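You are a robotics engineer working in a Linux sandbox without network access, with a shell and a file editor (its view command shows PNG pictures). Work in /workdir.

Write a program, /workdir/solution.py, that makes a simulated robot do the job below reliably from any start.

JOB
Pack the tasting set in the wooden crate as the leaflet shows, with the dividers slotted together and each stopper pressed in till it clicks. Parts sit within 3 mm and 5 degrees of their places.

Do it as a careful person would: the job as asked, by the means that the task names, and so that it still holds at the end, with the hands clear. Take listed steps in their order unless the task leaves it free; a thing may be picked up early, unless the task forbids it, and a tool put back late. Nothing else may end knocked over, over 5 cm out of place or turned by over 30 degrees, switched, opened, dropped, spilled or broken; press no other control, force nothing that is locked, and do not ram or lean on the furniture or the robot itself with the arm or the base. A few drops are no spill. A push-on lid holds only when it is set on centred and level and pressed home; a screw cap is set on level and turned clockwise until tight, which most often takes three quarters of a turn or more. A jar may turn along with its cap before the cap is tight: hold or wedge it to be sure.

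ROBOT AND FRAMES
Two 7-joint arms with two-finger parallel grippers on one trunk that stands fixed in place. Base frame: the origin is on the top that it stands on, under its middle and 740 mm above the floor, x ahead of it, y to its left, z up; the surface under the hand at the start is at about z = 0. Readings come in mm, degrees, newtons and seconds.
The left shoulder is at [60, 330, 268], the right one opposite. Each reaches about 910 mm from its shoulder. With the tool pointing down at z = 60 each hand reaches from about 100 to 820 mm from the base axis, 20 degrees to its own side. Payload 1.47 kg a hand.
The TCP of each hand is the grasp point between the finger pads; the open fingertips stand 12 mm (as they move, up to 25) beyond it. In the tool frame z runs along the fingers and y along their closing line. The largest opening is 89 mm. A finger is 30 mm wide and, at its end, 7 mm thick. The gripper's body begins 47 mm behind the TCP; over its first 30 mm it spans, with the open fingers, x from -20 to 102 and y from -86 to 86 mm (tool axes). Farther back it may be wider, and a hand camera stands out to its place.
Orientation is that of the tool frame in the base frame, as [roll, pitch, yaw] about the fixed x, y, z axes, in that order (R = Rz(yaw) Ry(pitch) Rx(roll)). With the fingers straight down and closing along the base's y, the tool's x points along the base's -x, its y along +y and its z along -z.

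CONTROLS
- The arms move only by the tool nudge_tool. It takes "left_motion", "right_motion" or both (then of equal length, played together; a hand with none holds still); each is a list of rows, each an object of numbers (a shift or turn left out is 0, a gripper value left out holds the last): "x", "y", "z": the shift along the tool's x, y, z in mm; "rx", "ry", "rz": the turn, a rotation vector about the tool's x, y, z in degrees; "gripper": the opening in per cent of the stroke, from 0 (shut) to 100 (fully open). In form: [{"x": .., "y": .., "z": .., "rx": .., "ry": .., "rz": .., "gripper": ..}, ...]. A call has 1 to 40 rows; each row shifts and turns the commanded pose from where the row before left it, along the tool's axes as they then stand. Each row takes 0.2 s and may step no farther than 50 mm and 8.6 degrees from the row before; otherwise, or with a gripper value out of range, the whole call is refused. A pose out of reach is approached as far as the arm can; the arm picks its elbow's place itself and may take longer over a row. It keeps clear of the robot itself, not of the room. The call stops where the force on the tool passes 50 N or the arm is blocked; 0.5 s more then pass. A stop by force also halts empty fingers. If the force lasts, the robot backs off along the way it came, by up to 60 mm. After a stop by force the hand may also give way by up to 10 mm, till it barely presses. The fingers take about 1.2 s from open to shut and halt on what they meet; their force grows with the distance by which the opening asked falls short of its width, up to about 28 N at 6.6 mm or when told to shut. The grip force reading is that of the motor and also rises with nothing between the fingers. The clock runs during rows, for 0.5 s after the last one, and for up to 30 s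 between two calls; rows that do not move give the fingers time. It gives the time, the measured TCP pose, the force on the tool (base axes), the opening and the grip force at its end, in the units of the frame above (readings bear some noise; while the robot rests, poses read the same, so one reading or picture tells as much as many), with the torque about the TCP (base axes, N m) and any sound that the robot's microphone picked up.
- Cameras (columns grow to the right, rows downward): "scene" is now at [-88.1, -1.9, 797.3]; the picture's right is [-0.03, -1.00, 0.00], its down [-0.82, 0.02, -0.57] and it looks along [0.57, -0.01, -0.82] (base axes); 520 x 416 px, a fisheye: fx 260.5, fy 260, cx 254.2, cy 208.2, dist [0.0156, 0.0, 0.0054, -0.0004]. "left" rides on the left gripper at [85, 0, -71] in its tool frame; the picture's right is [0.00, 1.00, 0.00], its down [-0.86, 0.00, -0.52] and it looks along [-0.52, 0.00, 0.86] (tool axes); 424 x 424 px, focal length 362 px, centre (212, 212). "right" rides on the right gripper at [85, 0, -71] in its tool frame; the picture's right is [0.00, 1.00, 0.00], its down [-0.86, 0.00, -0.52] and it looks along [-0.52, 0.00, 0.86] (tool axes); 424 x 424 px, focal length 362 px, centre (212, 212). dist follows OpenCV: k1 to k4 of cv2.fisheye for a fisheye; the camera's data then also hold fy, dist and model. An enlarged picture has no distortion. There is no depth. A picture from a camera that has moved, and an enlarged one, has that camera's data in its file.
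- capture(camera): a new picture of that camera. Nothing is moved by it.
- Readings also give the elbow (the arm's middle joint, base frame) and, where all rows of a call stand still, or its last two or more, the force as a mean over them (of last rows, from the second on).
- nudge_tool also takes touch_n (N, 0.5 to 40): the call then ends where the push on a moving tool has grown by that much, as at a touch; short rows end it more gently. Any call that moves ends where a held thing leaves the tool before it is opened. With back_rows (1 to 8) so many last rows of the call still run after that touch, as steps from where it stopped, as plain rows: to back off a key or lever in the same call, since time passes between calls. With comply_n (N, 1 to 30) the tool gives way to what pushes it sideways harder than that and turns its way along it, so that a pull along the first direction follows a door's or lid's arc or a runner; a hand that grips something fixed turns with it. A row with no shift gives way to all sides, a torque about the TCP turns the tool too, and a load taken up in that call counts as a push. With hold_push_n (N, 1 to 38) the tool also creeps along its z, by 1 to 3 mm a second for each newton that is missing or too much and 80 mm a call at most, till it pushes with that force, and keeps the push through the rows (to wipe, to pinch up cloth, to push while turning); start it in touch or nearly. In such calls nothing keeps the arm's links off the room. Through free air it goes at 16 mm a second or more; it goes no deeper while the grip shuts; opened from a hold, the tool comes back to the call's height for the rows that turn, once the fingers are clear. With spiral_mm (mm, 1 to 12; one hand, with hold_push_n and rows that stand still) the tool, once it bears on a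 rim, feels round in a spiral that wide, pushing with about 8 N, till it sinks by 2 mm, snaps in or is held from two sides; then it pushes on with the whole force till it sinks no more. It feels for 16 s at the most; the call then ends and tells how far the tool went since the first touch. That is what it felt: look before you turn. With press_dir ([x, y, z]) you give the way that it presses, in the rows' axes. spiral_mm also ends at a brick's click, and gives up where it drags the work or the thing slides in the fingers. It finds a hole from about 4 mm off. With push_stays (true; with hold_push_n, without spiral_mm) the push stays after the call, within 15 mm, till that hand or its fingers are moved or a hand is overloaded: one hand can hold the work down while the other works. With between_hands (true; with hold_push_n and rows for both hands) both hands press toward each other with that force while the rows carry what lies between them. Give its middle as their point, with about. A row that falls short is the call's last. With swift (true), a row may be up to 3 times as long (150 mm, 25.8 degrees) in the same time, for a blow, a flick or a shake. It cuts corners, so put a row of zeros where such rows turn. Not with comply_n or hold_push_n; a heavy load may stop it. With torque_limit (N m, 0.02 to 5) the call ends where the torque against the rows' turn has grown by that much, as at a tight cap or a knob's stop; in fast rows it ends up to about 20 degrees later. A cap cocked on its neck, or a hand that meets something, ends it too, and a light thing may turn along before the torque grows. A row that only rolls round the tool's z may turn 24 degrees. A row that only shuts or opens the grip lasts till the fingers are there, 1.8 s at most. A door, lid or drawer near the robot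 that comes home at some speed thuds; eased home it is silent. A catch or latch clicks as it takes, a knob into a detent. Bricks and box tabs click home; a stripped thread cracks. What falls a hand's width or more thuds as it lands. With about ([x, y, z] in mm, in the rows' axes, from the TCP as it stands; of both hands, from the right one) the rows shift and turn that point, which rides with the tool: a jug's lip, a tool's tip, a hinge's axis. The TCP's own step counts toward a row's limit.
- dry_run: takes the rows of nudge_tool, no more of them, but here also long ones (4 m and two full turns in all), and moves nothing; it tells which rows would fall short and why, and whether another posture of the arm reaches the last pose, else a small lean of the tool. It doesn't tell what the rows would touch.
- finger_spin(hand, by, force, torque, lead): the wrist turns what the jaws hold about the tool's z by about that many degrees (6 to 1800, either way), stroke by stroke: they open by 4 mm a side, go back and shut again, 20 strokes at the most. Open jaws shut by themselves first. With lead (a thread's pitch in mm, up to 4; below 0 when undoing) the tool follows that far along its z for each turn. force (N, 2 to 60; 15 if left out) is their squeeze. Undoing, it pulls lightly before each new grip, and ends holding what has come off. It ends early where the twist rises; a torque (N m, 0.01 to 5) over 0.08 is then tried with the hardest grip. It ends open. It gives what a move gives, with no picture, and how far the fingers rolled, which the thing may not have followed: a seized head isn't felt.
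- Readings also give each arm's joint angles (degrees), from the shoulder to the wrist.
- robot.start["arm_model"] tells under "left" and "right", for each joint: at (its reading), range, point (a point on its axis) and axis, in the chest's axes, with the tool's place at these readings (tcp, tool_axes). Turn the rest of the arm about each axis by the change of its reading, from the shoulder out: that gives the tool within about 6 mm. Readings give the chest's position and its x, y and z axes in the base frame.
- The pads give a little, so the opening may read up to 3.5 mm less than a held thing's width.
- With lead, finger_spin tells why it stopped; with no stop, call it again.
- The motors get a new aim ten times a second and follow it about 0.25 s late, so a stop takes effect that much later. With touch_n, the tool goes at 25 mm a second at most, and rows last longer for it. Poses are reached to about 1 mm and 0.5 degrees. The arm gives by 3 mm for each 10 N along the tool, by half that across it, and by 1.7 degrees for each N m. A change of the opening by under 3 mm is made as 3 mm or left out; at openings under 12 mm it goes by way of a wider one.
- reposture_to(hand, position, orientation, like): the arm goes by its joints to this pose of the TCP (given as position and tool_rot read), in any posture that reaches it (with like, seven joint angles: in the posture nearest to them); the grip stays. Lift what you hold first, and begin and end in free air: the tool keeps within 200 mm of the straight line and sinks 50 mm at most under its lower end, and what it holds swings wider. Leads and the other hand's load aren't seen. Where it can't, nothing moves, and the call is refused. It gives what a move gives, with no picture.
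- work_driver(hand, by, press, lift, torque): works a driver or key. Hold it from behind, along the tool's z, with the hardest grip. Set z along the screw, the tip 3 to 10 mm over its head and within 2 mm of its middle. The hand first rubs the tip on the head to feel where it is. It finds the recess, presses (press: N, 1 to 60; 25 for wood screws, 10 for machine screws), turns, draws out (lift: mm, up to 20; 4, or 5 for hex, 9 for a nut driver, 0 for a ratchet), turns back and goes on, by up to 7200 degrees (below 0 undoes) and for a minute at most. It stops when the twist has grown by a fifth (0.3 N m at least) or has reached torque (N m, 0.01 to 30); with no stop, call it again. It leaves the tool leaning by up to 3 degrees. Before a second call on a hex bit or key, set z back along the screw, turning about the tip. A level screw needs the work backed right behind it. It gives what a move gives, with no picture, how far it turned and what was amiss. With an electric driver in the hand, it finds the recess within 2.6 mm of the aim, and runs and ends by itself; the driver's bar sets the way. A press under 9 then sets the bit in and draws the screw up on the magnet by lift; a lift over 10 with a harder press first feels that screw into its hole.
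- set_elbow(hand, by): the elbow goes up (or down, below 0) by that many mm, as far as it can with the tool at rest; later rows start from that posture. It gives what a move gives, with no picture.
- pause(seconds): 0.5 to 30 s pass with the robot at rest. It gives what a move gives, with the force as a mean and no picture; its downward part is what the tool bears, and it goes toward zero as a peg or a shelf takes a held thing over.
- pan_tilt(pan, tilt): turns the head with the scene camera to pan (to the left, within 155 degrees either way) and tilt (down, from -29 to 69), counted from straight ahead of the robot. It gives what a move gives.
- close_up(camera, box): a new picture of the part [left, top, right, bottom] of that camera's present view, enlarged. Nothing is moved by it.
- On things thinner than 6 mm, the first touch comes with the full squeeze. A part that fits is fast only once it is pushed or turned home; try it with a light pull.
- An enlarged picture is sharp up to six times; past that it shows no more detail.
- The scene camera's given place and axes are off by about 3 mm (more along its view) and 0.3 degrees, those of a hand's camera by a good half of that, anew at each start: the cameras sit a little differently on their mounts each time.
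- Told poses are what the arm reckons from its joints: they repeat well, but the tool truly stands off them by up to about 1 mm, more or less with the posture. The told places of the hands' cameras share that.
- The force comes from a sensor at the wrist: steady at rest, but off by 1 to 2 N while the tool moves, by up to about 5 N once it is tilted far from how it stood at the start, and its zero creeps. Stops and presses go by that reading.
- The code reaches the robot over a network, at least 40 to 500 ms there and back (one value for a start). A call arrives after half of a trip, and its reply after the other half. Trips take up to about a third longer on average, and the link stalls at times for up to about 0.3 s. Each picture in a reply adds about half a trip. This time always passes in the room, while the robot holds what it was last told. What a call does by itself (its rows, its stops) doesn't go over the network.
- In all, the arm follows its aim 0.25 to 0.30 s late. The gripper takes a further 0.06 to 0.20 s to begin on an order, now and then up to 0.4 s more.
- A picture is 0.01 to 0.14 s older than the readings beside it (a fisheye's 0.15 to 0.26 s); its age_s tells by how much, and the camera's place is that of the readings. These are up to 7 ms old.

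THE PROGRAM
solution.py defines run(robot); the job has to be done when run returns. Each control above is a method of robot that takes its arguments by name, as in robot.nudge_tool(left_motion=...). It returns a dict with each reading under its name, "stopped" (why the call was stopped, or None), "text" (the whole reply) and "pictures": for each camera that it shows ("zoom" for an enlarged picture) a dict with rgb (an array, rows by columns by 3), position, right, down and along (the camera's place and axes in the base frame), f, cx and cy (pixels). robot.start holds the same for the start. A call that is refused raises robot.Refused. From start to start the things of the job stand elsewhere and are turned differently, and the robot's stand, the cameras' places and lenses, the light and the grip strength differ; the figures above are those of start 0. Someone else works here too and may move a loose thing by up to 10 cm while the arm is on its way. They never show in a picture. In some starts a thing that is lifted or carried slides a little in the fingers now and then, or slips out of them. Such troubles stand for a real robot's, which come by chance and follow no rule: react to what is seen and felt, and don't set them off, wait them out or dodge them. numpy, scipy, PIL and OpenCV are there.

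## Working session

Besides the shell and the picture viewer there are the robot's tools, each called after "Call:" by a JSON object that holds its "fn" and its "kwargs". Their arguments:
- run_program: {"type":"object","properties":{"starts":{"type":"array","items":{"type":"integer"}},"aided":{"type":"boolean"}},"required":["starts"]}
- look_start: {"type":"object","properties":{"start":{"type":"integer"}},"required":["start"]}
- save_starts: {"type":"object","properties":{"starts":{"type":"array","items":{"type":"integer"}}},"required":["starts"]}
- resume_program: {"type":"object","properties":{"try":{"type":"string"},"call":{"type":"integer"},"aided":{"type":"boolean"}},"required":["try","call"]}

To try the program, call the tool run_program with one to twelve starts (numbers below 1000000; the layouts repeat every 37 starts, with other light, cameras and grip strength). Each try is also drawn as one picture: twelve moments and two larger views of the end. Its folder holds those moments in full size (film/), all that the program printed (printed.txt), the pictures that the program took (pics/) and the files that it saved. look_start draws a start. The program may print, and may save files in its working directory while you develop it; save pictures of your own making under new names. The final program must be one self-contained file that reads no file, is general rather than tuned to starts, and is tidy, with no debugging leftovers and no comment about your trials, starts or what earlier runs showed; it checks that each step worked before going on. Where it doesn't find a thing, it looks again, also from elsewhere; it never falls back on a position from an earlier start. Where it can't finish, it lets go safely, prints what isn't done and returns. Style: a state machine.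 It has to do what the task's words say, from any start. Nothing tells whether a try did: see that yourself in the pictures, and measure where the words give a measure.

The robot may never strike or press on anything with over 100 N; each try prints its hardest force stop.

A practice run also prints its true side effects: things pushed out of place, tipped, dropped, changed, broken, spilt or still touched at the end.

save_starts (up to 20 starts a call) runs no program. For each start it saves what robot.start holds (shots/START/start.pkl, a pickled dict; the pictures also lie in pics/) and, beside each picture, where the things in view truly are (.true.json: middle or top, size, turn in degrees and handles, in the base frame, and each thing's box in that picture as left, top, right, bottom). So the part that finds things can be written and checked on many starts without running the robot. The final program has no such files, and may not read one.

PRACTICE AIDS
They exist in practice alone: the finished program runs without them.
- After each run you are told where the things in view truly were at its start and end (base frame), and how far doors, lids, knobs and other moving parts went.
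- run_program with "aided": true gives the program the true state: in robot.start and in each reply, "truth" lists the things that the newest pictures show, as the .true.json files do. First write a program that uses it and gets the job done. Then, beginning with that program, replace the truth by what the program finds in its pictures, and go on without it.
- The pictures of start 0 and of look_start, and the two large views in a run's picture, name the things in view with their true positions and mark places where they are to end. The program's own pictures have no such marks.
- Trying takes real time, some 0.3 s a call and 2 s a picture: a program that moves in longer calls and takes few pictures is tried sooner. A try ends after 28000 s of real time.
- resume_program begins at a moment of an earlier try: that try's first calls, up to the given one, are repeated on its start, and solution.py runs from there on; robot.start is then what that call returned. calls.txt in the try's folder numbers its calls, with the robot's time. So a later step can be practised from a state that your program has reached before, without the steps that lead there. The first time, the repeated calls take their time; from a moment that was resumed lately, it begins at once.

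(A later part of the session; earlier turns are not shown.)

```bash
cd /workdir; cat src/h_plan.py
```

```text
# ---------------------------------------------------------------- planning

BACK_OFF = 70.0         # a thing is looked at, and left, from this far
TRAVEL_HEIGHT = 190.0   # of the tool, with a load that clears all things
LEAN_COST = 12.0        # for each square radian
FLIP_COST = 14.0        # for a posture with the wrist flipped
SLACK = 10.0            # a plan is looked for only if it may save this much
DIVIDER_HANDS, SOLID_HANDS = {"left": 0.0, "right": 16.0}, {"right": 0.0, "left": 8.0}     # what the use of each costs
MEETING = np.array([340.0, 0, 260])     # where one hand passes a divider to the other
GUARDED = balls(np.array([[0, 25, -25], [0, -25, -25]]), 48.0)      # the fingers, as the robot keeps them off its body
READY = {hand: np.radians([25, -25, 0, 120, 0, 85, 0]) for hand in SIDE}

# Where the pads may hold a solid: the height over its foot, the place on the pad (across, and back from the tip), a cost.
GRIPS = {GLASS: [(55, 0, 7, 0), (44, 0, 10, 0.5), (30, 0, 10, 1)],
         BOTTLE: [(84, 0, 8, 0), (44, 0, 11, 1.5), (37, 0, 11, 2), (16, 0, 11, 3), (84, 8, 6, 9), (84, -8, 6, 9)],
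         STOPPER: [(18.5, x, 4, abs(x) / 3) for x in (0, 4, -4, 8, -8)] + [(21, 0, 4, 6), (16.5, 12, 2.5, 7), (16.5, -12, 2.5, 7)]}
MOST_LEVER = {GLASS: 27.0, BOTTLE: 12.0, STOPPER: 12.0}     # held farther beside its middle, it may swing in the fingers


@dataclass
class Grasp:
    thing: object       # as it lies in the tool frame
    width: float
    opening: float      # the gap with which the fingers come and go
    cost: float = 0.0
    lever: float = 0.0  # from the thing's middle to the pads

    @property
    def edgewise(self):
        return isinstance(self.thing, Divider) and self.width > DIVIDER_HEIGHT / 2

    def tool_poses(self, target, reference):
        """Places and turns of the tool with which the held thing is where the target is."""
        if isinstance(self.thing, Divider):
            own = self.thing.pose.R
        else:
            side = unit(Y - self.thing.axis[1] * self.thing.axis)
            own = np.column_stack([np.cross(side, self.thing.axis), side, self.thing.axis])
        R = target.frames(reference) @ own.T
        return target.p - R @ self.thing.p, R


@lru_cache(None)
def solid_grasps(shape, colour):
    """The ways to hold a solid across its axis, at every angle to the fingers, that its shape allows."""
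    grasps, heights = [], np.linspace(-shape.half, shape.half, 96)
    for height, across, depth, cost in GRIPS[shape]:
        height -= shape.half
        tip = tip_reach(2 * shape.radius_at(height))
        for angle in np.radians(np.arange(-135, 136, 15)):
            axis = np.array([math.sin(angle), 0, -math.cos(angle)])
            solid = Solid(shape, colour, np.array([across, 0, tip - depth]) - height * axis, axis)
            x, _, z = solid.along(heights).T
            width = 2 * shape.radius_at(heights[(np.abs(x) < 15) & (z < tip) & (z > tip - 43)]).max()
            hand = hand_balls(width)
            if (solid.distance(hand[:, :3]) - 1.3 * hand[:, 3]).min() > -0.6 and width < 2 * shape.radius_at(height) + 4:
                grasps.append(Grasp(solid, width, 2 * shape.radius + 8, cost + 0.12 * abs(height * axis[0]), abs(height)))
    return grasps


def divider_grasp(length):
    """At its middle, with the fingertips 21 mm below its top."""
    return Grasp(Divider(length, Pose((tip_reach(DIVIDER_THICKNESS) + DIVIDER_HEIGHT - 21) * Z, FINGERS_DOWN)), DIVIDER_THICKNESS, 22.0)


def grasps_at(divider, tips, closing, forward_way, width, opening):
    """The two grasps of a divider that have the fingertips at a point, and close and point along these lines."""
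    tools = [Pose(tips - tip_reach(width) * forward_way, np.column_stack([np.cross(y, forward_way), y, forward_way]))
             for y in (closing, -closing)]
    return [Grasp(divider.moved(tool.inverse()), width, opening) for tool in tools]


def spare_grasps(divider):
    """Ways to hold a fallen divider that leave the middle of its top free: across its width, or by a corner."""
    along, normal, up = divider.pose.R.T
    half, square, plumb, grasps = divider.length / 2, -np.sign(normal[2]) * normal, unit(along[2] * along - Z), []
    for part, aside, end in product((1, 0.5, 0), (52, 66, half - 18, half - 6), (1, -1)):
        z = unit(plumb + part * (square - plumb))
        if (slant := abs(up @ z)) < 0.5:
            width = DIVIDER_HEIGHT * math.sqrt(1 - slant ** 2) + DIVIDER_THICKNESS * slant
            tips = divider.middle + end * aside * along + (DIVIDER_HEIGHT / 2 * slant - 2) * z
            grasps += [replace(grasp, cost=12 * slant + 0.05 * aside) for grasp in grasps_at(divider, tips, np.cross(z, along), z, width, width + 10)]
    for end, side in product((1, -1), repeat=2):
        z, corner = -unit(end * along + side * up), divider.middle + end * half * along + side * DIVIDER_HEIGHT / 2 * up
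        grasps += grasps_at(divider, corner + 22 * z, normal, z, DIVIDER_THICKNESS, 22.0)
    return grasps


@dataclass
class Station:
    """A tool pose at which a thing is taken or left, with the way out of it."""
    target: object
    pose: Pose
    way: np.ndarray
    q: np.ndarray       # the arm's posture, backed off
    cost: float

    @property
    def above(self):
        return self.pose.shifted(BACK_OFF * self.way)


@dataclass
class Plan:
    hand: str
    grasp: Grasp
    pick: Station
    put: Station
    dragged: bool = False
    handed: bool = False    # to the other hand, whose station put then is

    @property
    def cost(self):
        return self.grasp.cost + self.pick.cost + self.put.cost


def carried(balls_, p, R):
    """Where the balls of the tool frame are, for a batch of tool poses."""
    return balls_[:, :3] @ R.swapaxes(-1, -2) + p[..., None, :], balls_[:, 3]


def limb_balls(hand, q, gap):
    """The balls of a whole arm in one posture."""
    return np.vstack([balls(*arm_balls(hand, q)), balls(*carried(hand_balls(gap), *forward(hand, q)[:2]))])


def hands_for(thing):
    """The hands that may take a thing, also with a flipped wrist near their shoulders: a cost, the hand, and its flip."""
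    plain = [(extra, hand, 0) for hand, extra in (DIVIDER_HANDS if isinstance(thing, Divider) else SOLID_HANDS).items()]
    return plain + [(extra + FLIP_COST, hand, 1) for extra, hand, _ in plain if dist(thing.p[:2], shoulder(hand)[:2]) < 300]


def balls_apart(some, others):
    return (cdist(some[:, :3], others[:, :3]) - some[:, 3:] - others[:, 3]).min()


class Planner:
    def __init__(self, world, arms):
        self.world, self.arms = world, arms
        self.failed = {hand: [] for hand in SIDE}       # tool poses at which something went wrong

    def arm_room(self, hand, q):
        """The room of an arm in these postures; the robot gives the shoulders a wide berth, the other arm's most of all."""
        (p, R), (x, y, _), arm = forward(hand, q)[:2], shoulder(hand), arm_balls(hand, q)
        parts = (-y, 120, arm), (-y, 120, carried(hand_balls(STROKE)[::3], p, R)), (y, 64, carried(GUARDED, p, R))
        apart = [(post_distance(x, side, radius, 620, centres) - radii).min(-1) for side, radius, (centres, radii) in parts]
        return np.minimum.reduce([self.world.clearance(*arm), *apart])

    def arm_cost(self, hand, q, short):
        """What postures cost; endless where they fall short, lie at a limit or touch something."""
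        margin = np.degrees(joint_margin(q))
        room = self.arm_room(hand, q)
        stretch = (rad(25) - q[..., 3]).clip(0) + (rad(15) - np.abs(q[..., 5])).clip(0)
        cost = 0.3 * (20 - margin).clip(0) + 0.3 * (AMPLE - room) + 20 * stretch + 0.7 * np.abs(q - self.arms.joints(hand)).max(-1)
        return np.where((short < 1) & (margin > 5) & (room > 0), cost, np.inf)

    def station(self, hand, targets, grasp, without, least=1.5, slanted=False, flip=None):
        """The best station for any of the targets, with at least that much room.

        Its way is upright, or may be slanted with the tool. Unless told otherwise, the wrist stays as it is.
        """
        poses = [grasp.tool_poses(target, self.world.crate.R[:, 1]) for target in targets]
        p, R = (np.concatenate(part) for part in zip(*poses))
        index = np.repeat(np.arange(len(targets)), len(poses[0][0]))
        opened = hand_balls(grasp.opening)
        keep = R[:, 2, 2] < 0.04
        p, R, index = p[keep], R[keep], index[keep]
        room = self.world.clearance(*carried(np.vstack([opened, finger_balls(grasp.width)]), p, R), without)
        if not (room > least).any():
            return None
        p, R, index, room = (part[room > least] for part in (p, R, index, room))
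        flip = flip_of(self.arms.joints(hand)) if flip is None else flip
        q, short = posture(hand, p, R, flip)
        lean = np.arccos(-R[:, 2, 2].clip(-1, 1))
        cost = np.where(flip_of(q) == flip, self.arm_cost(hand, q, short) + LEAN_COST * lean ** 2, np.inf)
        cost += 3 * (np.linalg.norm(R - self.arms.tool(hand).R, axis=(1, 2)) > 0.2)
        for pose in self.failed[hand]:
            cost += 20 * (np.linalg.norm(p - pose.p, axis=1) < 25) * (np.linalg.norm(R - pose.R, axis=(1, 2)) < 0.5)
        order = np.argsort(cost + 1.2 * (8 - room).clip(0))[:min(10, np.isfinite(cost).sum())]
        options = [(i, Z, 0.0) for i in order] + [(i, -R[i, :, 2], 2.0) for i in order if slanted and 0.2 < lean[i] < 1.1]
        if not options:
            return None
        order, way, extra = (np.array(part) for part in zip(*options))
        p, R, room = p[order], R[order], room[order]
        load = balls(grasp.thing.skin()[::3])
        for back in (8, 18, 32, 50, BACK_OFF):
            own = grasp.thing.distance(opened[:, :3] + back * way[:, None] @ R) - opened[:, 3]
            room = np.minimum.reduce([room, self.world.clearance(*carried(opened, p + back * way, R), without), 4 * own.min(1) - 3])
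            if back > 30:
                room = np.minimum(room, 4 + self.world.room(*carried(load, p + back * way, R), without).min(1))
        q, short = follow(hand, q[order], p + BACK_OFF * way, R, 2)
        extra = extra + 20 * (follow(hand, q, p + (TRAVEL_HEIGHT - p[:, 2:]).clip(0) * Z, R, 3)[1] > 1)
        cost = np.where((room > least) & (short < 1) & (flip_of(q) == flip), cost[order] + extra + 1.2 * (8 - room).clip(0), np.inf)
        i = cost.argmin()
        return Station(targets[index[order[i]]], Pose(p[i], R[i]), way[i], q[i], cost[i]) if cost[i] < 70 else None

    def press_station(self, hand, top):
        """A station at which the shut fingertips are at this point."""
        spot = Solid(STOPPER, "", top - STOPPER.half * Z, Z)
        tips = Solid(STOPPER, "", (tip_reach(0) + STOPPER.half) * Z, -Z)
        grasp = Grasp(tips, 0.0, 32.0)
        return self.station(hand, [spot], grasp, spot, -20.0) or self.station(hand, [spot], grasp, spot, -20.0, flip=0)

    def plan(self, hand, flip, thing, goals, limit):
        """The best way, below a cost limit, to bring a thing to one of the goals, which all have the same tilt."""
        if isinstance(thing, Divider):
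            options = [(0.0, divider_grasp(thing.length))]
        else:
            options = [(grasp.cost + LEAN_COST * sum((math.acos(-grasp.thing.axis[2]) - end.tilt) ** 2 for end in (thing, goals[0])),
                        grasp) for grasp in solid_grasps(thing.shape, thing.colour)
                       if grasp.lever * max(math.sin(end.tilt) for end in (thing, goals[0])) < MOST_LEVER[thing.shape]]
        best = None
        for bound, grasp in sorted(options, key=lambda option: option[0]):
            if bound + SLACK > limit:
                break
            pick = self.station(hand, [thing], grasp, thing, slanted=True, flip=flip)
            put = pick and grasp.cost + pick.cost < limit and self.station(hand, goals, grasp, thing, flip=flip)
            if put and Plan(hand, grasp, pick, put).cost < limit:
                best = Plan(hand, grasp, pick, put)
                limit = best.cost
        return best

    def best_plan(self, thing, stages):
        """The best plan for any of the stages: sets of goals, each with the cost of what is then left to do."""
        best, least = None, 100.0
        for later, goals in stages:
            for extra, hand, flip in hands_for(thing):
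                plan = self.plan(hand, flip, thing, goals, least - later - extra)
                if plan:
                    best, least = plan, plan.cost + later + extra
        return best

    def drag_plan(self, solid):
        """The best way to draw a solid along the table, out of a tight place; for that, any grasp will do."""
        world, plans = self.world, []
        shifts = np.concatenate([length * heading(np.radians(np.arange(0, 360, 30))) for length in (50, 90)])
        ways = shifts[:, None] * np.linspace(0.15, 1, 6)[:, None]
        skin = solid.skin() + ways[:, :, None]
        space = np.minimum(world.room(skin, 0.0, solid, 70.0), world.wood_distance(skin)).min(-1)
        free = (space.min(1) > 0) & (world.ground(skin).max((1, 2)) <= world.ground(solid.skin()).max())
        for (hand, extra), grasp in product(SOLID_HANDS.items(), solid_grasps(solid.shape, solid.colour)):
            grasp = replace(grasp, opening=grasp.width + 8)
            if pick := self.station(hand, [solid], grasp, solid, slanted=True, flip=0):
                R = np.tile(pick.pose.R, (len(shifts), 1, 1))
                room = world.clearance(*carried(hand_balls(grasp.opening), pick.pose.p + ways, R[:, None]), solid).min(1)
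                q, short = follow(hand, np.tile(pick.q, (len(shifts), 1)), pick.above.p + shifts, R, 3)
                cost = np.where(free & (room > 1), extra + self.arm_cost(hand, q, short) - 0.4 * space[:, -1], np.inf)
                i = cost.argmin()
                put = Station(replace(solid, p=solid.p + shifts[i]), pick.pose.shifted(shifts[i]), pick.way, q[i], cost[i])
                plans += [Plan(hand, grasp, pick, put, dragged=True)] * int(cost[i] < np.inf)
        return min(plans, key=lambda plan: plan.cost, default=None)

    def meeting(self, giver, flip, grasp):
        """Stations in the air at which a held divider is given and taken, with both hands leaning alike and long ways out; or None."""
        hands, grasps = (giver, OTHER[giver]), (grasp, divider_grasp(grasp.thing.length))
        give, take = (each.thing.pose.inverse() for each in grasps)
        R = about_z(np.radians(np.arange(0, 360, 20))) @ between(unit(give.R[:, 2] + take.R[:, 2]), -Z)
        p, options = MEETING - DIVIDER_HEIGHT / 2 * R[:, :, 2], []
        for tools in ((give, take), (give, flat_pose(0, 0, 0, math.pi) @ take)):
            stations = []
            for hand, tool in zip(hands, tools):
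                at, axes = p + R @ tool.p, R @ tool.R
                ways, (q, short) = -2.2 * axes[:, :, 2], posture(hand, at, axes, flip * (hand == giver))
                back, also_short = follow(hand, q, at + BACK_OFF * ways, axes, 4)
                costs = self.arm_cost(hand, q, short) + self.arm_cost(hand, back, also_short)
                stations.append([Station(Divider(grasp.thing.length, Pose(p[i], R[i])), Pose(at[i], axes[i]), ways[i], q[i], cost)
                                 for i, cost in enumerate(costs)])
            for pair in zip(*stations):
                limbs = (limb_balls(hand, station.q, each.opening) for hand, station, each in zip(hands, pair, grasps))
                if (cost := pair[0].cost + pair[1].cost) < np.inf and (room := balls_apart(*limbs)) > 6:
                    options.append((cost - 0.5 * min(room, 30), pair))
        return min(options, key=lambda option: option[0], default=(0, None))[1]

    def rescue_plan(self, divider, goal):
        """The best way to take a fallen divider anyhow, so that the other hand can take it over and bring it to its goal."""
        plans = []
        for extra, hand, flip in hands_for(divider):
            if put := self.station(OTHER[hand], [goal], divider_grasp(divider.length), divider, flip=0):
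                plans += [Plan(hand, replace(grasp, cost=grasp.cost + extra), pick, put, handed=True) for grasp in spare_grasps(divider)
                          if (pick := self.station(hand, [divider], grasp, divider, slanted=True, flip=flip))]
        plans.sort(key=lambda plan: plan.cost)
        return next((plan for plan in plans if self.meeting(plan.hand, flip_of(plan.pick.q), plan.grasp)), None)

    def push_plan(self, divider, goal):
        """The best way to push a fallen divider lengthwise with shut fingers, till it can be taken."""
        world, plans = self.world, []
        for end, aside, length, (twist, behind) in product((1, -1), (0, 8, -8), (34, 70), ((90, 20), (0, 11))):
            way = unit(-end * divider.pose.R[:, 0] * [1, 1, 0])
            tips = divider.middle + end * divider.length / 2 * divider.pose.R[:, 0] - behind * way + aside * np.cross(Z, way)
            tips[2] = max(tips[2] - 6, world.ground(tips[None], False)[0] + 2)
            pushed, shifts = divider.moved(Pose(length * way, np.eye(3))), np.linspace(0.2, 1, 5)[:, None] * (length + 4) * way
            if world.wood_distance(pushed.skin()).min() < min(0, world.wood_distance(divider.skin()).min()) - 1:
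                continue
            grasps = grasps_at(divider, tips, about_z(rad(twist)) @ way, -Z, 0.0, 0.0)
            for (extra, hand, flip), grasp in product(hands_for(divider), grasps):
                pick = self.station(hand, [divider], grasp, divider, flip=flip)
                if pick and world.clearance(*carried(hand_balls(0), pick.pose.p + shifts, pick.pose.R), divider).min() > 1:
                    put = Station(pushed, pick.pose.shifted(shifts[-1]), Z, pick.q, extra + 0.2 * length + 0.3 * abs(aside))
                    plans.append(Plan(hand, grasp, pick, put))
        plans.sort(key=lambda plan: plan.cost)
        later = Planner(copy(world), self.arms)
        later.world.dividers = [other for other in world.dividers if other is not divider]
        return next((plan for plan in plans[:8] if later.rescue_plan(plan.put.target, goal)), None)

    def shift_plan(self, thing, goal):
        """A way to shift a thing that can't be lifted where it lies, if there is one."""
        if isinstance(thing, Solid):
            return self.drag_plan(thing)
        return self.push_plan(thing, goal) if thing.fallen else None

    def resting_goals(self, solid, shun=None):
        """Stages on the table: standing, and lying or a little above that."""
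        spots = self.world.spots(solid, 5, shun) if isinstance(solid, Solid) else []
        if not spots:
            return []
        height, rise = solid.shape.stances[1]
        axes = math.cos(rise) * heading(np.radians(np.arange(90, 271, 45))) + math.sin(rise) * Z
        return ([(20, [replace(solid, p=spot + (solid.shape.half + 1) * Z, axis=Z) for spot in spots])]
                + [(42 + drop, [replace(solid, p=spot + (height + drop) * Z, axis=axis) for spot in spots[:3] for axis in axes])
                   for drop in ((1, 6, 11) if solid.shape is STOPPER else (1,))])

    def refuge(self, hand, grasp):
        """A station at which to get rid of a held thing on a free spot, if there is one."""
        stages = self.resting_goals(grasp.thing.moved(self.arms.tool(hand)))
        return next(filter(None, (self.station(hand, goals, grasp, None, 0.0) for _, goals in stages)), None)

    def viewpoint(self, hand, point, tried, taken):
        """A tool pose from which the hand's camera sees a point closely, from a side that is still missing."""
        yaws = np.radians(np.arange(0, 360, 20))
        R = np.concatenate([tool_down(yaws, rad(dip) - CAMERA_DIP) for dip in (50, 66)])
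        sight = R @ [-math.cos(CAMERA_DIP), 0, math.sin(CAMERA_DIP)]
        p = point - 290 * sight - R @ CAMERA_AT
        q, short = posture(hand, p, R)
        line_of_sight = point - np.arange(50, 200, 12)[:, None] * sight[:, None]
        hidden = np.minimum(self.world.room(line_of_sight, 0.0), self.world.wood_distance(line_of_sight)).min(1)
        cost = self.arm_cost(hand, q, short) + np.repeat([0, 2], len(yaws)) + (12 - hidden).clip(0)
        cost[self.world.clearance(*carried(hand_balls(STROKE), p, R)) < 12] = np.inf
        for pose in tried:
            apart = np.abs(wrap(np.tile(yaws, 2) - pose.yaw - math.pi))
            cost += np.where(apart < rad(30), np.inf, 12 * (rad(110) - apart).clip(0) * any(pose is other for other in taken))
        i = cost.argmin()
        return Pose(p[i], R[i]) if cost[i] < np.inf else None

    def route(self, hand, goal, q_goal, load, floor):
        """Poses that lead to the goal: up, across as low as there is room above the floor, and down."""
        start, q_start = self.arms.tool(hand), self.arms.joints(hand)
        if flip_of(q_start) != flip_of(q_goal):
            return None
        for knots in ([q_goal], [READY[hand], q_goal])[:1 if flip_of(q_goal) else 2]:
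            knots.insert(0, written_like(q_start, knots[0]))
            q = np.vstack(knots[:1] + [np.linspace(a, b, 2 + int(np.abs(a - b).max() / rad(4)))[1:] for a, b in zip(knots, knots[1:])])
            p, R = forward(hand, q)[:2]
            part = np.linspace(0, 1, len(q))[:, None]
            p += (1 - part) * (start.p - p[0]) + part * (goal.p - p[-1])
            R[0], R[-1], p[:, 2] = start.R, goal.R, np.linspace(start.p[2], goal.p[2], len(q))
            centres, radii = carried(load, p, R)
            ends = self.world.clearance(centres[[0, -1]], radii).min()
            lowest = (p[:, 2] - (centres[..., 2] - radii).min(1)).max() + floor
            for least, level in product((12, min(ends, 12) - 2), lowest + np.array([0, 20, 45, 75, 110, 150, 200, 260])):
                across = np.column_stack([p[:, :2], p[:, 2].clip(level)])
                legs = [np.linspace(start.p, across[0], 5)[:-1], across, np.linspace(across[-1], goal.p, 5)[1:]]
                path, at = np.vstack(legs), np.r_[[0] * 4, 0:len(q), [-1] * 4]
                room = self.world.clearance(*carried(load, path, R[at]))
                if room.min() > min(ends, 8) - 2 and room[4:-4].min() > (min(ends, 12) - 2 if level < p[[0, -1], 2].max() else least):
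                    postures, short = follow(hand, q[at], path, R[at], 3)
                    if short.max() < 3 and self.arm_room(hand, postures).min() > 0:
                        return [start, *map(Pose, across, R), goal]
        return None
```

```bash
cd /workdir; awk -F/ '($1+0>=415 && $1+0<=470)' runs/044_start217/log.txt | cut -c1-260; cat devtail.py
```

```text
418/725   gap 21.6
421/728   HELD green bottle [ 571.8 -522.3  117.3] ax [0.0, -0.0, 1.0] changed 0.1 err [-3.2  0.7  0.3] tilt 0 gap 21.6
421/728 STATE carry cpu 40
430/751   HELD green bottle [368.2 114.1 129.9] ax [-0.15, -0.04, 0.99] changed 6.4 err [ 1.2  0.1 -3.1] tilt 0 gap 21.6
431/751   crate sight_crate [364.3  27.9] -90.0 q0.71 [array([365.,  29.])]
431/751   crate sight_crate [362.8  28.8] -89.8 q0.53 [array([365.,  29.])]
431/751 STATE seat_solid cpu 41
434/756   lower 38.1 xy [-0.3  0.2] F [-0.1, -0.1, -1.1]
436/759 STATE carry cpu 41
440/766   drift right [-37.   7.  46.  -0. -20.   1.  14.] [  53.   21.   -0.   95.    6.   71. -144.]
442/766   HELD green bottle [363.4 114.5 133. ] ax [0.0, 0.0, 1.0] changed 6.4 err [ 3.4  0.5 -4. ] tilt 12 gap 21.1
443/766   crate sight_crate [364.2  27.9] -90.0 q0.71 [array([365.,  29.])]
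443/766   crate sight_crate [363.7  28.8] -90.0 q0.54 [array([365.,  29.])]
443/766 STATE seat_solid cpu 41
446/771   lower 37.8 xy [-0.2  0.4] F [-0.4, -0.2, 0.1]
448/774 STATE carry cpu 41
452/780   drift right [-38.   7.  46.  -0. -20.   1.  14.] [  53.   21.   -0.   95.    6.   72. -144.]
454/780   HELD green bottle [363.  114.5 133.8] ax [-0.0, 0.0, 1.0] changed 6.4 err [ 4.   0.5 -4.2] tilt 11 gap 21.1
455/780   crate sight_crate [364.2  28. ] -90.0 q0.72 [array([365.,  29.])]
455/780   crate sight_crate [363.7  29.1] -90.0 q0.55 [array([365.,  29.])]
455/780 STATE seat_solid cpu 42
456/784   lower 37.9 xy [-0.   0.2] F [-0.1, 0.3, -1.0]
458/786 STATE carry cpu 42
462/793   drift right [-38.   7.  46.  -1. -20.   1.  14.] [  53.   21.   -0.   95.    6.   72. -144.]
464/793   HELD green bottle [365.1 115.1 133.3] ax [-0.0, -0.0, 1.0] changed 6.4 err [ 3.1  0.1 -4.7] tilt 12 gap 21.1
465/793   crate sight_crate [364.2  28. ] -90.0 q0.72 [array([365.,  29.])]
465/793   crate sight_crate [363.5  28.7] -90.0 q0.53 [array([365.,  29.])]
465/793 STATE seat_solid cpu 42
466/796   lower 37.4 xy [-0.6  0.7] F [-0.3, -0.1, -1.5]
468/799 STATE carry cpu 42
import pickle, time, traceback
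np.set_printoptions(precision=1,suppress=True,linewidth=200)
class Rec:
    def __init__(s,robot):
        s.r=robot; s.start=robot.start; s.Refused=robot.Refused; s.calls=[]; s.truth=None; s.clock=0; s.f=open('log.txt','w'); s.wall=0
        if 'left' not in (s.start.get('pictures') or {}): s.start=dict(s.start,pictures={c:robot.capture(camera=c)['pictures'][c] for c in ('scene','left','right')})
        s.first=s.strip(s.start,True)
    def strip(s,r,keep=False):
        r=dict(r)
        if r.get('pictures') and not keep: r['pictures']={k:{a:b for a,b in v.items() if a!='rgb'} for k,v in r['pictures'].items()}
        return r
    def log(s,*a): print('%d/%.0f'%(len(s.calls),s.clock),*a,file=s.f,flush=True)
    def __getattr__(s,name):
        def call(**kw):
            try: r=getattr(s.r,name)(**kw)
            except s.Refused as e:
                s.calls.append((name,kw,str(e))); s.log('REFUSED',name,e); raise
            s.calls.append((name,kw,s.strip(r))); s.clock=r.get('clock',s.clock)
            if r.get('truth'): s.truth=r['truth']
            if name=='dry_run' and 'every row is in reach' not in r['text']: s.log('  DRY',r['text'][:300].replace('\n',' '))
            if name=='reposture_to': s.log('  REPOSTURE',kw['hand'])
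            if 'heard' in r.get('text',''): s.log('  ',[l for l in r['text'].split('\n') if 'heard' in l])
            return r
        return call
LAST=[0]
def instrument(rec,job):
    G=globals()
    def near(x):
        name=str(x).replace('glass','shot glass')
        p=x.p+(22.5*Z if isinstance(x,Divider) else 0)
        c=[t for t in rec.truth or [] if t['name']==name]
        if not c: return ''
        t=min(c,key=lambda t:dist(t['centre'],p)); return 'err %s tilt %s'%(p-t['centre'],t.get('tilt'))
    def d(x): return '%s %s'%(x,x.p)+(' yaw %.1f'%np.degrees(x.pose.yaw) if isinstance(x,Divider) else ' ax %s'%np.round(x.axis,2).tolist())
    def hook(owner,name,after):
        f=owner[name] if isinstance(owner,dict) else getattr(owner,name); f=getattr(f,'orig',f)
        def g(*a,**k):
            r=f(*a,**k); after(r,*a,**k); return r
        g.__name__=name; g.orig=f
        if isinstance(owner,dict): owner[name]=g
        else: setattr(owner,name,g)
    def state(name):
        f=getattr(job,name)
        def g():
            rec.log('STATE',name,'cpu %.0f'%time.process_time())
            if OPT.get('stop')==name: return None
            if name=='recover' and job.troubles>OPT.get('most',4): return None
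            try: return f()
            except Trouble as e: rec.log('TROUBLE',name,e); raise
        g.__name__=name; setattr(job,name,g)
    for n in 'begin survey take_stock find_rack find_fallen hand_over withdraw choose take carry seat_divider seat_solid seat_stopper set_down drag push centre tamp_divider press_stopper find_askew review recover'.split():
        if hasattr(job,n): state(n)
    import sys
    caller=lambda: sys._getframe(3).f_code.co_name
    hook(G,'fit_crate',lambda r,*a,**k: (r[1]<0.4 or caller()!='sight_crate' or any(dist(t['centre'][:2],r[0].p[:2])>1.3 for t in rec.truth or [] if 'crate' in t['name'])) and rec.log('  crate',caller(),r[0].p[:2],'%.1f q%.2f'%(np.degrees(r[0].yaw),r[1]),[np.array(t['centre'][:2]) for t in rec.truth or [] if 'crate' in t['name']]))
    hook(G,'find_mat',lambda r,*a,**k: rec.log('  mat',r[0].p[:2],'q%.2f'%r[1]))
    DV=[]; hook(G,'fit_divider',lambda r,*a,**k: DV.append(round(r[1],2)))
    hook(job,'find_again',lambda r,x: isinstance(x,Divider) and not x.fallen and rec.log('  div',d(r),'q',DV[-2:],near(r)))
    hook(G,'find_dividers',lambda r,*a,**k: rec.log('  rack',[d(x) for x in r]))
    hook(G,'fit_solid',lambda r,v,x,*a,**k: not LAST.__setitem__(0,r[1]) and caller() not in ('settle','sight_packed') and caller()!='sight_grasp' and sys._getframe(3).f_code.co_name!='take_stock' and rec.log('  fit',caller(),d(r[0]),'moved',r[0].p-x.p,'%.0fdeg q%.2f'%(np.degrees(math.acos(min(1,r[0].axis@x.axis))),r[1]),near(r[0])))
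    hook(job,'identify',lambda r,v,sure,*a: rec.log('  identify',len(v),'views; unseen',[(s.name,c) for s,c in job.world.unseen()],*['\n      %s q%.2f %s'%(d(x),x.fit,near(x)) for x in job.world.loose if x not in sure]))
    def dv(x): return '%s mid %s tilt %.0f along %s %s'%(x,x.middle,np.degrees(np.arccos(x.pose.R[2,2])),x.pose.R[:,0].round(2).tolist(),min(['%05.1f true %s tilt %s'%(dist(t['centre'],x.middle),t['centre'],t.get('tilt')) for t in rec.truth or [] if t['name']==str(x)]+['999']))
    hook(G,'search_fallen',lambda r,*a: rec.log('  fallen',dv(r[0]),'q%.2f'%r[1]))
    hook(G,'fit_fallen',lambda r,v,x,*a: caller()!='max' and sys._getframe(2).f_code.co_name!='<genexpr>' and rec.log('  refit',dv(r[0]),'by',r[0].middle-x.middle,'%.0fdeg q%.2f'%(np.degrees(x.pose.angle_to(r[0].pose)),r[1])))
    def rescue(p,thing,goal): rec.log('  rescue',p and '%s w%.0f c%.0f/%.0f/%.0f tool %s z %s way %s'%(p.hand,p.grasp.width,p.grasp.cost,p.pick.cost,p.put.cost,p.pick.pose.p,p.pick.pose.R[:,2].round(2).tolist(),p.pick.way))
    hook(job.planner,'rescue_plan',rescue); hook(job.planner,'push_plan',rescue)
    hook(job,'feel_along',lambda r,*a: sys._getframe(2).f_code.co_name=='seize' and rec.log('  felt %.1f'%r))
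    def askew(r):
        for i,x in enumerate(job.world.loose):
            if x.shape is STOPPER and dist(x.p,[220.5,36.5,19.3])<6 and not job.world.seated: job.world.loose[i]=replace(x,p=np.array([220,31.4,15.3]),axis=unit(np.array([.07,.03,1]))); rec.log('FAKED')
    if OPT.get('askew'): hook(job,'take_stock',askew)
    if OPT.get('drop'): exec('dropper(rec,job)',G,dict(rec=rec,job=job))
    def plan(p,thing,stages):
        rec.log('  plan',d(thing),p and '%s b%.0f w%.0f c%.0f/%.0f/%.0f lean %.0f/%.0f way %s to %s'%(p.hand,0 if isinstance(thing,Divider) else np.degrees(math.atan2(p.grasp.thing.axis[0],-p.grasp.thing.axis[2])),p.grasp.width,p.grasp.cost,p.pick.cost,p.put.cost,*[np.degrees(np.arccos(-x.pose.R[2,2].clip(-1,1))) for x in (p.pick,p.put)],p.pick.way,d(p.put.target)))
    hook(job.planner,'best_plan',plan)
    hook(job.planner,'drag_plan',lambda p,t: plan(p,t,0))
    hook(job.planner,'route',lambda r,h,g,*a: r is None and rec.log('  NO ROUTE',job.arms.tool(h).p,g.p))
    def trav(r,pose,q=None,*a,**k):
        h=job.hand; q=posture(h,pose.p,pose.R)[0] if q is None else q; e=np.degrees(job.arms.joints(h)-q)
        if not r: rec.log('  NO WAY',pose.p)
        elif dist(forward(h,q)[2][3],job.arms.readings[h+'_elbow'])>70 or abs(e[6])>60: rec.log('  drift',h,e.round(),np.degrees(q).round())
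    hook(job,'try_travel',trav)
    hook(job,'lower',lambda r,*a,**k: rec.log('  lower %.1f'%r,'xy',(job.arms.tool(job.hand).p-a[0].pose.p)[:2],'F',job.arms.readings[job.hand+'_wrist_force']))
    hook(job.arms,'shift',lambda r,h,s: s and caller() in ('seat','press_stopper') and rec.log('  shift',s[0],job.arms.tool(h).p,'F',job.arms.force(h)))
    hook(job,'sink_to',lambda r,*a: caller()=='seat' and rec.log('  sink %.1f'%r))
    def inhand(r,v):
        if job.grasp and not job.grasp.edgewise:
            x=job.grasp.thing.moved(job.arms.tool(job.hand)); ch=dist(job.grasp.thing.p,job.plan.grasp.thing.p)
            c=[t for t in rec.truth or [] if t['name']==str(x).replace('glass','shot glass')]; p=x.p+(22.5*Z if isinstance(x,Divider) else 0)
            e=min([dist(t['centre'],p) for t in c]+[99])
            if ch>2.5 or 2.5<e<25: rec.log('  HELD',d(x),'changed %.1f'%ch,near(x),'gap',job.arms.gap(job.hand))
    hook(job,'sight_grasp',inhand)
    hook(job.arms,'grip',lambda r,h,g: g==0 and rec.log('  gap',job.arms.gap(h)))
    hook(job,'sight_packed',lambda r,v,p: rec.log('  offset',p,(r.p-p.p)[:2],'q%.2f'%LAST[0],near(r.moved(job.world.crate))) if r else rec.log('  UNSEEN',p,len(v),'views q%.2f'%LAST[0]))
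def dropper(rec,job):
    nth,kind=OPT['drop'][min(OPT['drop'],key=lambda x:abs(x-rec.start['left_position'][0]))]; count=[0]; carry=job.carry; choose=job.choose
    def c():
        count[0]+=job.tries['seat',job.place]==0 and job.is_at(job.plan.pick.above)
        if count[0]!=nth: return carry()
        count[0]=99; a=job.arms; h=job.hand; t=a.tool(h); rec.log('DROP',nth,kind)
        if kind[0]=='rack': a.move(h,[t.shifted([kind[1],0,0]),Pose(t.p+[kind[1],0,kind[2]-70],turn(rad(kind[3])*Y)@t.R)],15.)
        else:
            put=job.put_station().above; mid=t.towards(put,kind[1]).shifted([kind[2],0,0]); mid=Pose(mid.p,about_z(rad(kind[5] if len(kind)>5 else 0))@turn(rad(kind[3])*job.grasp.thing.moved(mid).pose.R[:,0])@mid.R)
            a.move(h,[t.at_height(160),mid.at_height(160),mid.at_height(kind[4])])
        a.grip(h,60); a.move(h,[a.tool(h).at_height(170)]); a.grip(h,0); raise Trouble('dropped')
    def ch(): return choose() if len(job.world.seated)<max(nth,OPT.get('upto',0)) or job.world.missing_lengths() or any(d.fallen for d in job.world.dividers) else None
    c.__name__='carry'; ch.__name__='choose'; job.carry=c; job.choose=ch
def run(robot):
    rec=Rec(robot); job=Job(rec); instrument(rec,job)
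    try: job.run()
    except Exception: traceback.print_exc(); rec.log(traceback.format_exc())
    finally:
        if not OPT.get('replay'): pickle.dump((rec.first,rec.calls),open('calls.pkl','wb'))
        print('calls',len(rec.calls),'clock',rec.clock,'cpu %.0f'%time.process_time())
```

```bash
cd /workdir; grep -h -i "changed" runs/04[1-4]_start*/log.txt | awk '{print}' | cut -c1-220 | head -60; cat replay.py
```

```text
254/473   HELD short divider [325.7 287.4  79.5] yaw -90.1 changed 0.2 err [-0.3 -2.6  0. ] tilt 0 gap 2.8
305/549   HELD short divider [366.4 -28.4 133.4] yaw -179.9 changed 0.6 err [-2.6 -0.4 -0.1] tilt 0 gap 2.8
269/530   HELD long divider [371.2 120.2 122.3] yaw 88.7 changed 0.8 err [ 0.2  7.2 -0.2] tilt 20 gap 2.9
419/692   HELD green bottle [ 463.2 -375.7   80.8] ax [0.1, -0.99, -0.02] changed 11.3 err [  0.2   3.3 -10.2] tilt 90 gap 43.2
424/702   HELD green bottle [ 515.1 -370.4  118.2] ax [0.01, -0.0, 1.0] changed 11.3 err [  0.1 -10.4  -2.8] tilt 1 gap 43.2
416/730   HELD orange bottle [ 287.1 -344.3   88.9] ax [0.07, -1.0, -0.02] changed 0.4 err [ 0.1  2.7 -0.1] tilt 90 gap 43.6
422/737   HELD orange bottle [ 530.1 -324.7   93.4] ax [0.0, -1.0, 0.01] changed 0.4 err [ 1.1  3.3 -0.6] tilt 88 gap 43.6
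350/742   HELD green bottle [ 510.5 -382.5   91.4] ax [1.0, -0.04, 0.01] changed 0.1 err [-4.5 -0.5  0.4] tilt 90 gap 43.2
357/757   HELD green bottle [ 514.4 -414.8  118.3] ax [0.0, 0.0, 1.0] changed 0.1 err [ 0.4  0.2 -5.7] tilt 0 gap 43.2
216/420   HELD long divider [336.5 129.8 133. ] yaw -90.0 changed 0.1 err [-0.5  0.8  4.5] tilt 0 gap 2.7
555/998   HELD green bottle [ 514.9 -325.    92.6] ax [-0.0, -1.0, 0.0] changed 0.4 err [-0.1 -0.   2.6] tilt 87 gap 43.2
590/1057   HELD green bottle [ 514.9 -321.    90.7] ax [-0.01, -1.0, 0.01] changed 0.6 err [-0.1  5.  -0.3] tilt 90 gap 43.2
596/1067   HELD green bottle [ 514.6 -324.6  118.2] ax [0.0, -0.0, 1.0] changed 0.6 err [-0.4  0.4 -4.8] tilt 1 gap 43.2
389/677   HELD green bottle [ 492.2 -424.9   90. ] ax [-0.02, -1.0, -0.01] changed 0.6 err [-1.8  2.1 -1. ] tilt 90 gap 43.3
395/687   HELD green bottle [ 574.6 -519.7  118.6] ax [0.0, 0.0, 1.0] changed 0.6 err [-0.4  1.3 -5.4] tilt 1 gap 43.3
419/724   HELD green bottle [ 573.  -522.6  117.4] ax [0.0, -0.0, 1.0] changed 0.3 err [-3.   0.4 -0.6] tilt 0 gap 21.6
428/747   HELD green bottle [362.5 112.8 133.8] ax [0.0, 0.0, 1.0] changed 0.3 err [-3.5 -1.2  0.8] tilt 0 gap 21.6
460/814   HELD blue bottle [ 589.9 -475.2   92.7] ax [-0.0, 1.0, 0.0] changed 0.2 err [-1.1  1.8 -2.3] tilt 90 gap 43.3
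497/877   HELD blue bottle [ 590.5 -476.9   87.7] ax [-0.0, 1.0, -0.0] changed 0.3 err [-1.5  0.1 -3.3] tilt 90 gap 43.3
502/885   HELD blue bottle [ 590.1 -474.8  118. ] ax [-0.0, -0.0, 1.0] changed 0.3 err [-0.9  0.2 -4. ] tilt 0 gap 43.3
522/916   HELD blue bottle [ 590.2 -473.7  117.7] ax [0.0, 0.0, 1.0] changed 0.2 err [-2.8  2.3 -0.3] tilt 0 gap 22.4
528/926   HELD blue bottle [420.4 112.9 133.5] ax [0.0, -0.0, 1.0] changed 0.2 err [-2.6  0.9  0.5] tilt 0 gap 22.4
931/1489   HELD green glass [ 440.5 -205.4  109.2] ax [-0.0, 0.0, 1.0] changed 0.6 err [-2.5  0.6  0.2] tilt 0 gap 43.3
1115/1772   HELD green glass [ 409.9 -279.9  109.9] ax [-0.0, -0.0, 1.0] changed 0.6 err [-2.1  1.1 -2.1] tilt 1 gap 43.5
1214/1924   HELD blue glass [ 409.5 -280.2  110. ] ax [0.0, -0.0, 1.0] changed 0.4 err [-1.5  1.8 -2. ] tilt 2 gap 43.5
1234/1956   HELD blue glass [ 409.5 -283.9  108.3] ax [-0.0, -0.01, 1.0] changed 0.9 err [-1.5 -1.9 -0.7] tilt 0 gap 43.5
744/1307   HELD orange glass [335.1 119.6 115.8] ax [0.0, -0.0, 1.0] changed 0.3 err [ 1.1  0.6 -5.2] tilt 1 gap 41.2
1025/1617   HELD blue glass [ 290.1 -114.8  109.5] ax [-0.0, 0.0, 1.0] changed 0.0 err [ 0.1  0.2 -2.5] tilt 0 gap 43.5
456/919   HELD orange bottle [ 530.3 -384.9  118.9] ax [-0.0, -0.0, 1.0] changed 0.3 err [-0.7  1.1 -2.1] tilt 1 gap 43.2
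393/683   HELD green bottle [ 492.1 -425.1   90.7] ax [-0.02, -1.0, -0.02] changed 0.3 err [-0.9  1.9 -1.3] tilt 90 gap 43.3
398/692   HELD green bottle [ 575.2 -519.3  117.8] ax [-0.0, 0.0, 1.0] changed 0.3 err [-0.8  1.7 -4.2] tilt 1 gap 43.3
421/728   HELD green bottle [ 571.8 -522.3  117.3] ax [0.0, -0.0, 1.0] changed 0.1 err [-3.2  0.7  0.3] tilt 0 gap 21.6
430/751   HELD green bottle [368.2 114.1 129.9] ax [-0.15, -0.04, 0.99] changed 6.4 err [ 1.2  0.1 -3.1] tilt 0 gap 21.6
442/766   HELD green bottle [363.4 114.5 133. ] ax [0.0, 0.0, 1.0] changed 6.4 err [ 3.4  0.5 -4. ] tilt 12 gap 21.1
454/780   HELD green bottle [363.  114.5 133.8] ax [-0.0, 0.0, 1.0] changed 6.4 err [ 4.   0.5 -4.2] tilt 11 gap 21.1
464/793   HELD green bottle [365.1 115.1 133.3] ax [-0.0, -0.0, 1.0] changed 6.4 err [ 3.1  0.1 -4.7] tilt 12 gap 21.1
473/804   HELD green bottle [364.4 112.8 133.7] ax [0.0, 0.01, 1.0] changed 6.4 err [ 4.4  0.8 -4.3] tilt 13 gap 21.1
485/819   HELD green bottle [363.8 116.2 133.4] ax [-0.0, 0.01, 1.0] changed 6.4 err [ 4.8  1.2 -4.6] tilt 14 gap 21.1
562/940   HELD green bottle [ 265.2 -223.6  120.2] ax [-0.0, -0.0, 1.0] changed 6.2 err [-9.8 -0.6 -6.8] tilt 0 gap 22.8
568/949   HELD green bottle [364.4 112.8 132.9] ax [-0.01, 0.0, 1.0] changed 6.2 err [-8.6 -0.2 -8.1] tilt 0 gap 22.8
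580/962   HELD green bottle [364.5 113.  133.1] ax [-0.0, -0.0, 1.0] changed 6.2 err [-9.5  0.  -7.9] tilt 0 gap 22.8
594/979   HELD green bottle [366.2 114.  133.1] ax [0.0, -0.0, 1.0] changed 6.2 err [-8.8 -1.  -7.9] tilt 0 gap 22.8
605/991   HELD green bottle [363.  113.3 133.2] ax [0.0, -0.0, 1.0] changed 6.2 err [-9.  -0.7 -7.8] tilt 0 gap 22.8
618/1006   HELD green bottle [364.6 114.8 134.4] ax [0.0, 0.0, 1.0] changed 6.2 err [-9.4 -0.2 -7.6] tilt 0 gap 22.8
632/1022   HELD green bottle [365.6 111.7 133. ] ax [0.0, 0.0, 1.0] changed 6.2 err [-9.4 -0.3 -8. ] tilt 0 gap 22.8
720/1170   HELD blue bottle [ 499.7 -446.7   89.5] ax [-0.08, -1.0, 0.01] changed 0.2 err [-1.3  2.3 -2.5] tilt 90 gap 43.5
727/1181   HELD blue bottle [ 590.  -475.2  119.5] ax [0.0, -0.0, 1.0] changed 0.2 err [-1.   0.8 -4.5] tilt 1 gap 43.5
747/1213   HELD blue bottle [ 588.3 -476.   117.5] ax [-0.0, 0.0, 1.0] changed 0.6 err [-3.7 -1.   0.5] tilt 0 gap 22.8
755/1234   HELD blue bottle [421.  113.7 133.2] ax [0.0, -0.0, 1.0] changed 0.6 err [-3.  -1.3  0.2] tilt 0 gap 22.8
967/1507   HELD green glass [ 354.5 -142.7  108.5] ax [-0.0, -0.0, 1.0] changed 0.0 err [-2.5 -0.7 -0.5] tilt 0 gap 42.0
1114/1697   HELD blue glass [ 423.4 -283.9  108.6] ax [-0.0, 0.0, 1.0] changed 0.3 err [-2.6  0.1 -0.4] tilt 0 gap 41.6
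1235/1899   HELD green glass [ 411.9 -280.    96.3] ax [-0.7, -0.71, -0.02] changed 1.1 err [-2.1 -0.  -3.7] tilt 87 gap 43.5
1241/1908   HELD green glass [ 290.8 -295.5  110.2] ax [-0.01, 0.0, 1.0] changed 1.1 err [-1.2 -1.5 -1.8] tilt 4 gap 43.5
1355/2109   HELD blue glass [ 410.2 -279.9  110.4] ax [-0.0, 0.0, 1.0] changed 0.1 err [-1.8 -0.9 -1.6] tilt 2 gap 43.5
261/467   HELD short divider [364.8  29.9 133.3] yaw 180.0 changed 0.4 err [-1.2 -0.1  2.8] tilt 0 gap 2.7
628/1108   HELD orange bottle [ 579.8 -322.    89.6] ax [-0.71, -0.7, 0.02] changed 0.4 err [ 3.8  3.  -1.4] tilt 90 gap 43.2
635/1118   HELD orange bottle [ 515.1 -520.4  118. ] ax [-0.0, -0.0, 1.0] changed 0.4 err [-0.9 -1.4 -6. ] tilt 2 gap 43.2
654/1146   HELD orange bottle [ 514.7 -518.7  117.6] ax [0.0, -0.0, 1.0] changed 0.5 err [-2.3 -0.7  0.6] tilt 0 gap 22.4
134/260   HELD long divider [337.  130.2 132.7] yaw -90.1 changed 0.6 err [0.  1.2 3.2] tilt 0 gap 2.9
"replay(run, upto): runs the present src against a recorded try; stops (raising Stop) at call number upto or where the calls diverge"
import sys,os,glob,pickle; sys.path.insert(0,'/workdir')
exec(open('/workdir/dev.py').read())
OPT=dict(replay=1,most=10); exec(open('/workdir/devtail.py').read())
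class Stop(BaseException): pass
class Fake:
    class Refused(Exception): pass
    def __init__(s,run,upto=None):
        s.dir='/workdir/runs/'+run if os.path.isdir('/workdir/runs/'+run) else glob.glob('/workdir/runs/%s*'%run)[0]; s.start,s.calls=pickle.load(open(s.dir+'/calls.pkl','rb')); s.i=0; s.upto=upto
        s.files=sorted((f for f in glob.glob(s.dir+'/pics/*.png') if not os.path.basename(f).startswith('000')),key=lambda f:int(os.path.basename(f).split('_')[0]))
        s.pic={}; k=0
        for i,(n,kw,r) in enumerate(s.calls):
            if isinstance(r,dict) and r.get('pictures'):
                for c in r['pictures']:
                    if k<len(s.files): s.pic[i,c]=s.files[k]
                    k+=1
    def reply(s,i):
        r=dict(s.calls[i][2])
        if r.get('pictures'): r['pictures']={c:dict(v,rgb=np.array(Image.open(s.pic[i,c]).convert('RGB'))) for c,v in r['pictures'].items()}
        return r
    def __getattr__(s,name):
        def call(**kw):
            if s.i==s.upto or s.i>=len(s.calls): raise Stop('end')
            n,k,r=s.calls[s.i]
            if n!=name: raise Stop('diverged at %d: %s was %s'%(s.i,name,n))
            s.i+=1
            if isinstance(r,str): raise s.Refused(r)
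            return s.reply(s.i-1)
        return call
def replay(run,upto=None):
    os.chdir('/workdir/tmp'); fake=Fake(run,upto); rec=Rec(fake); job=Job(rec); instrument(rec,job)
    try: job.run()
    except Stop as e: print('stopped:',e,fake.i)
    for n,f in list(globals().items()):
        if callable(f) and hasattr(f,'orig'): globals()[n]=f.orig
    os.chdir('/workdir'); return job,fake
```

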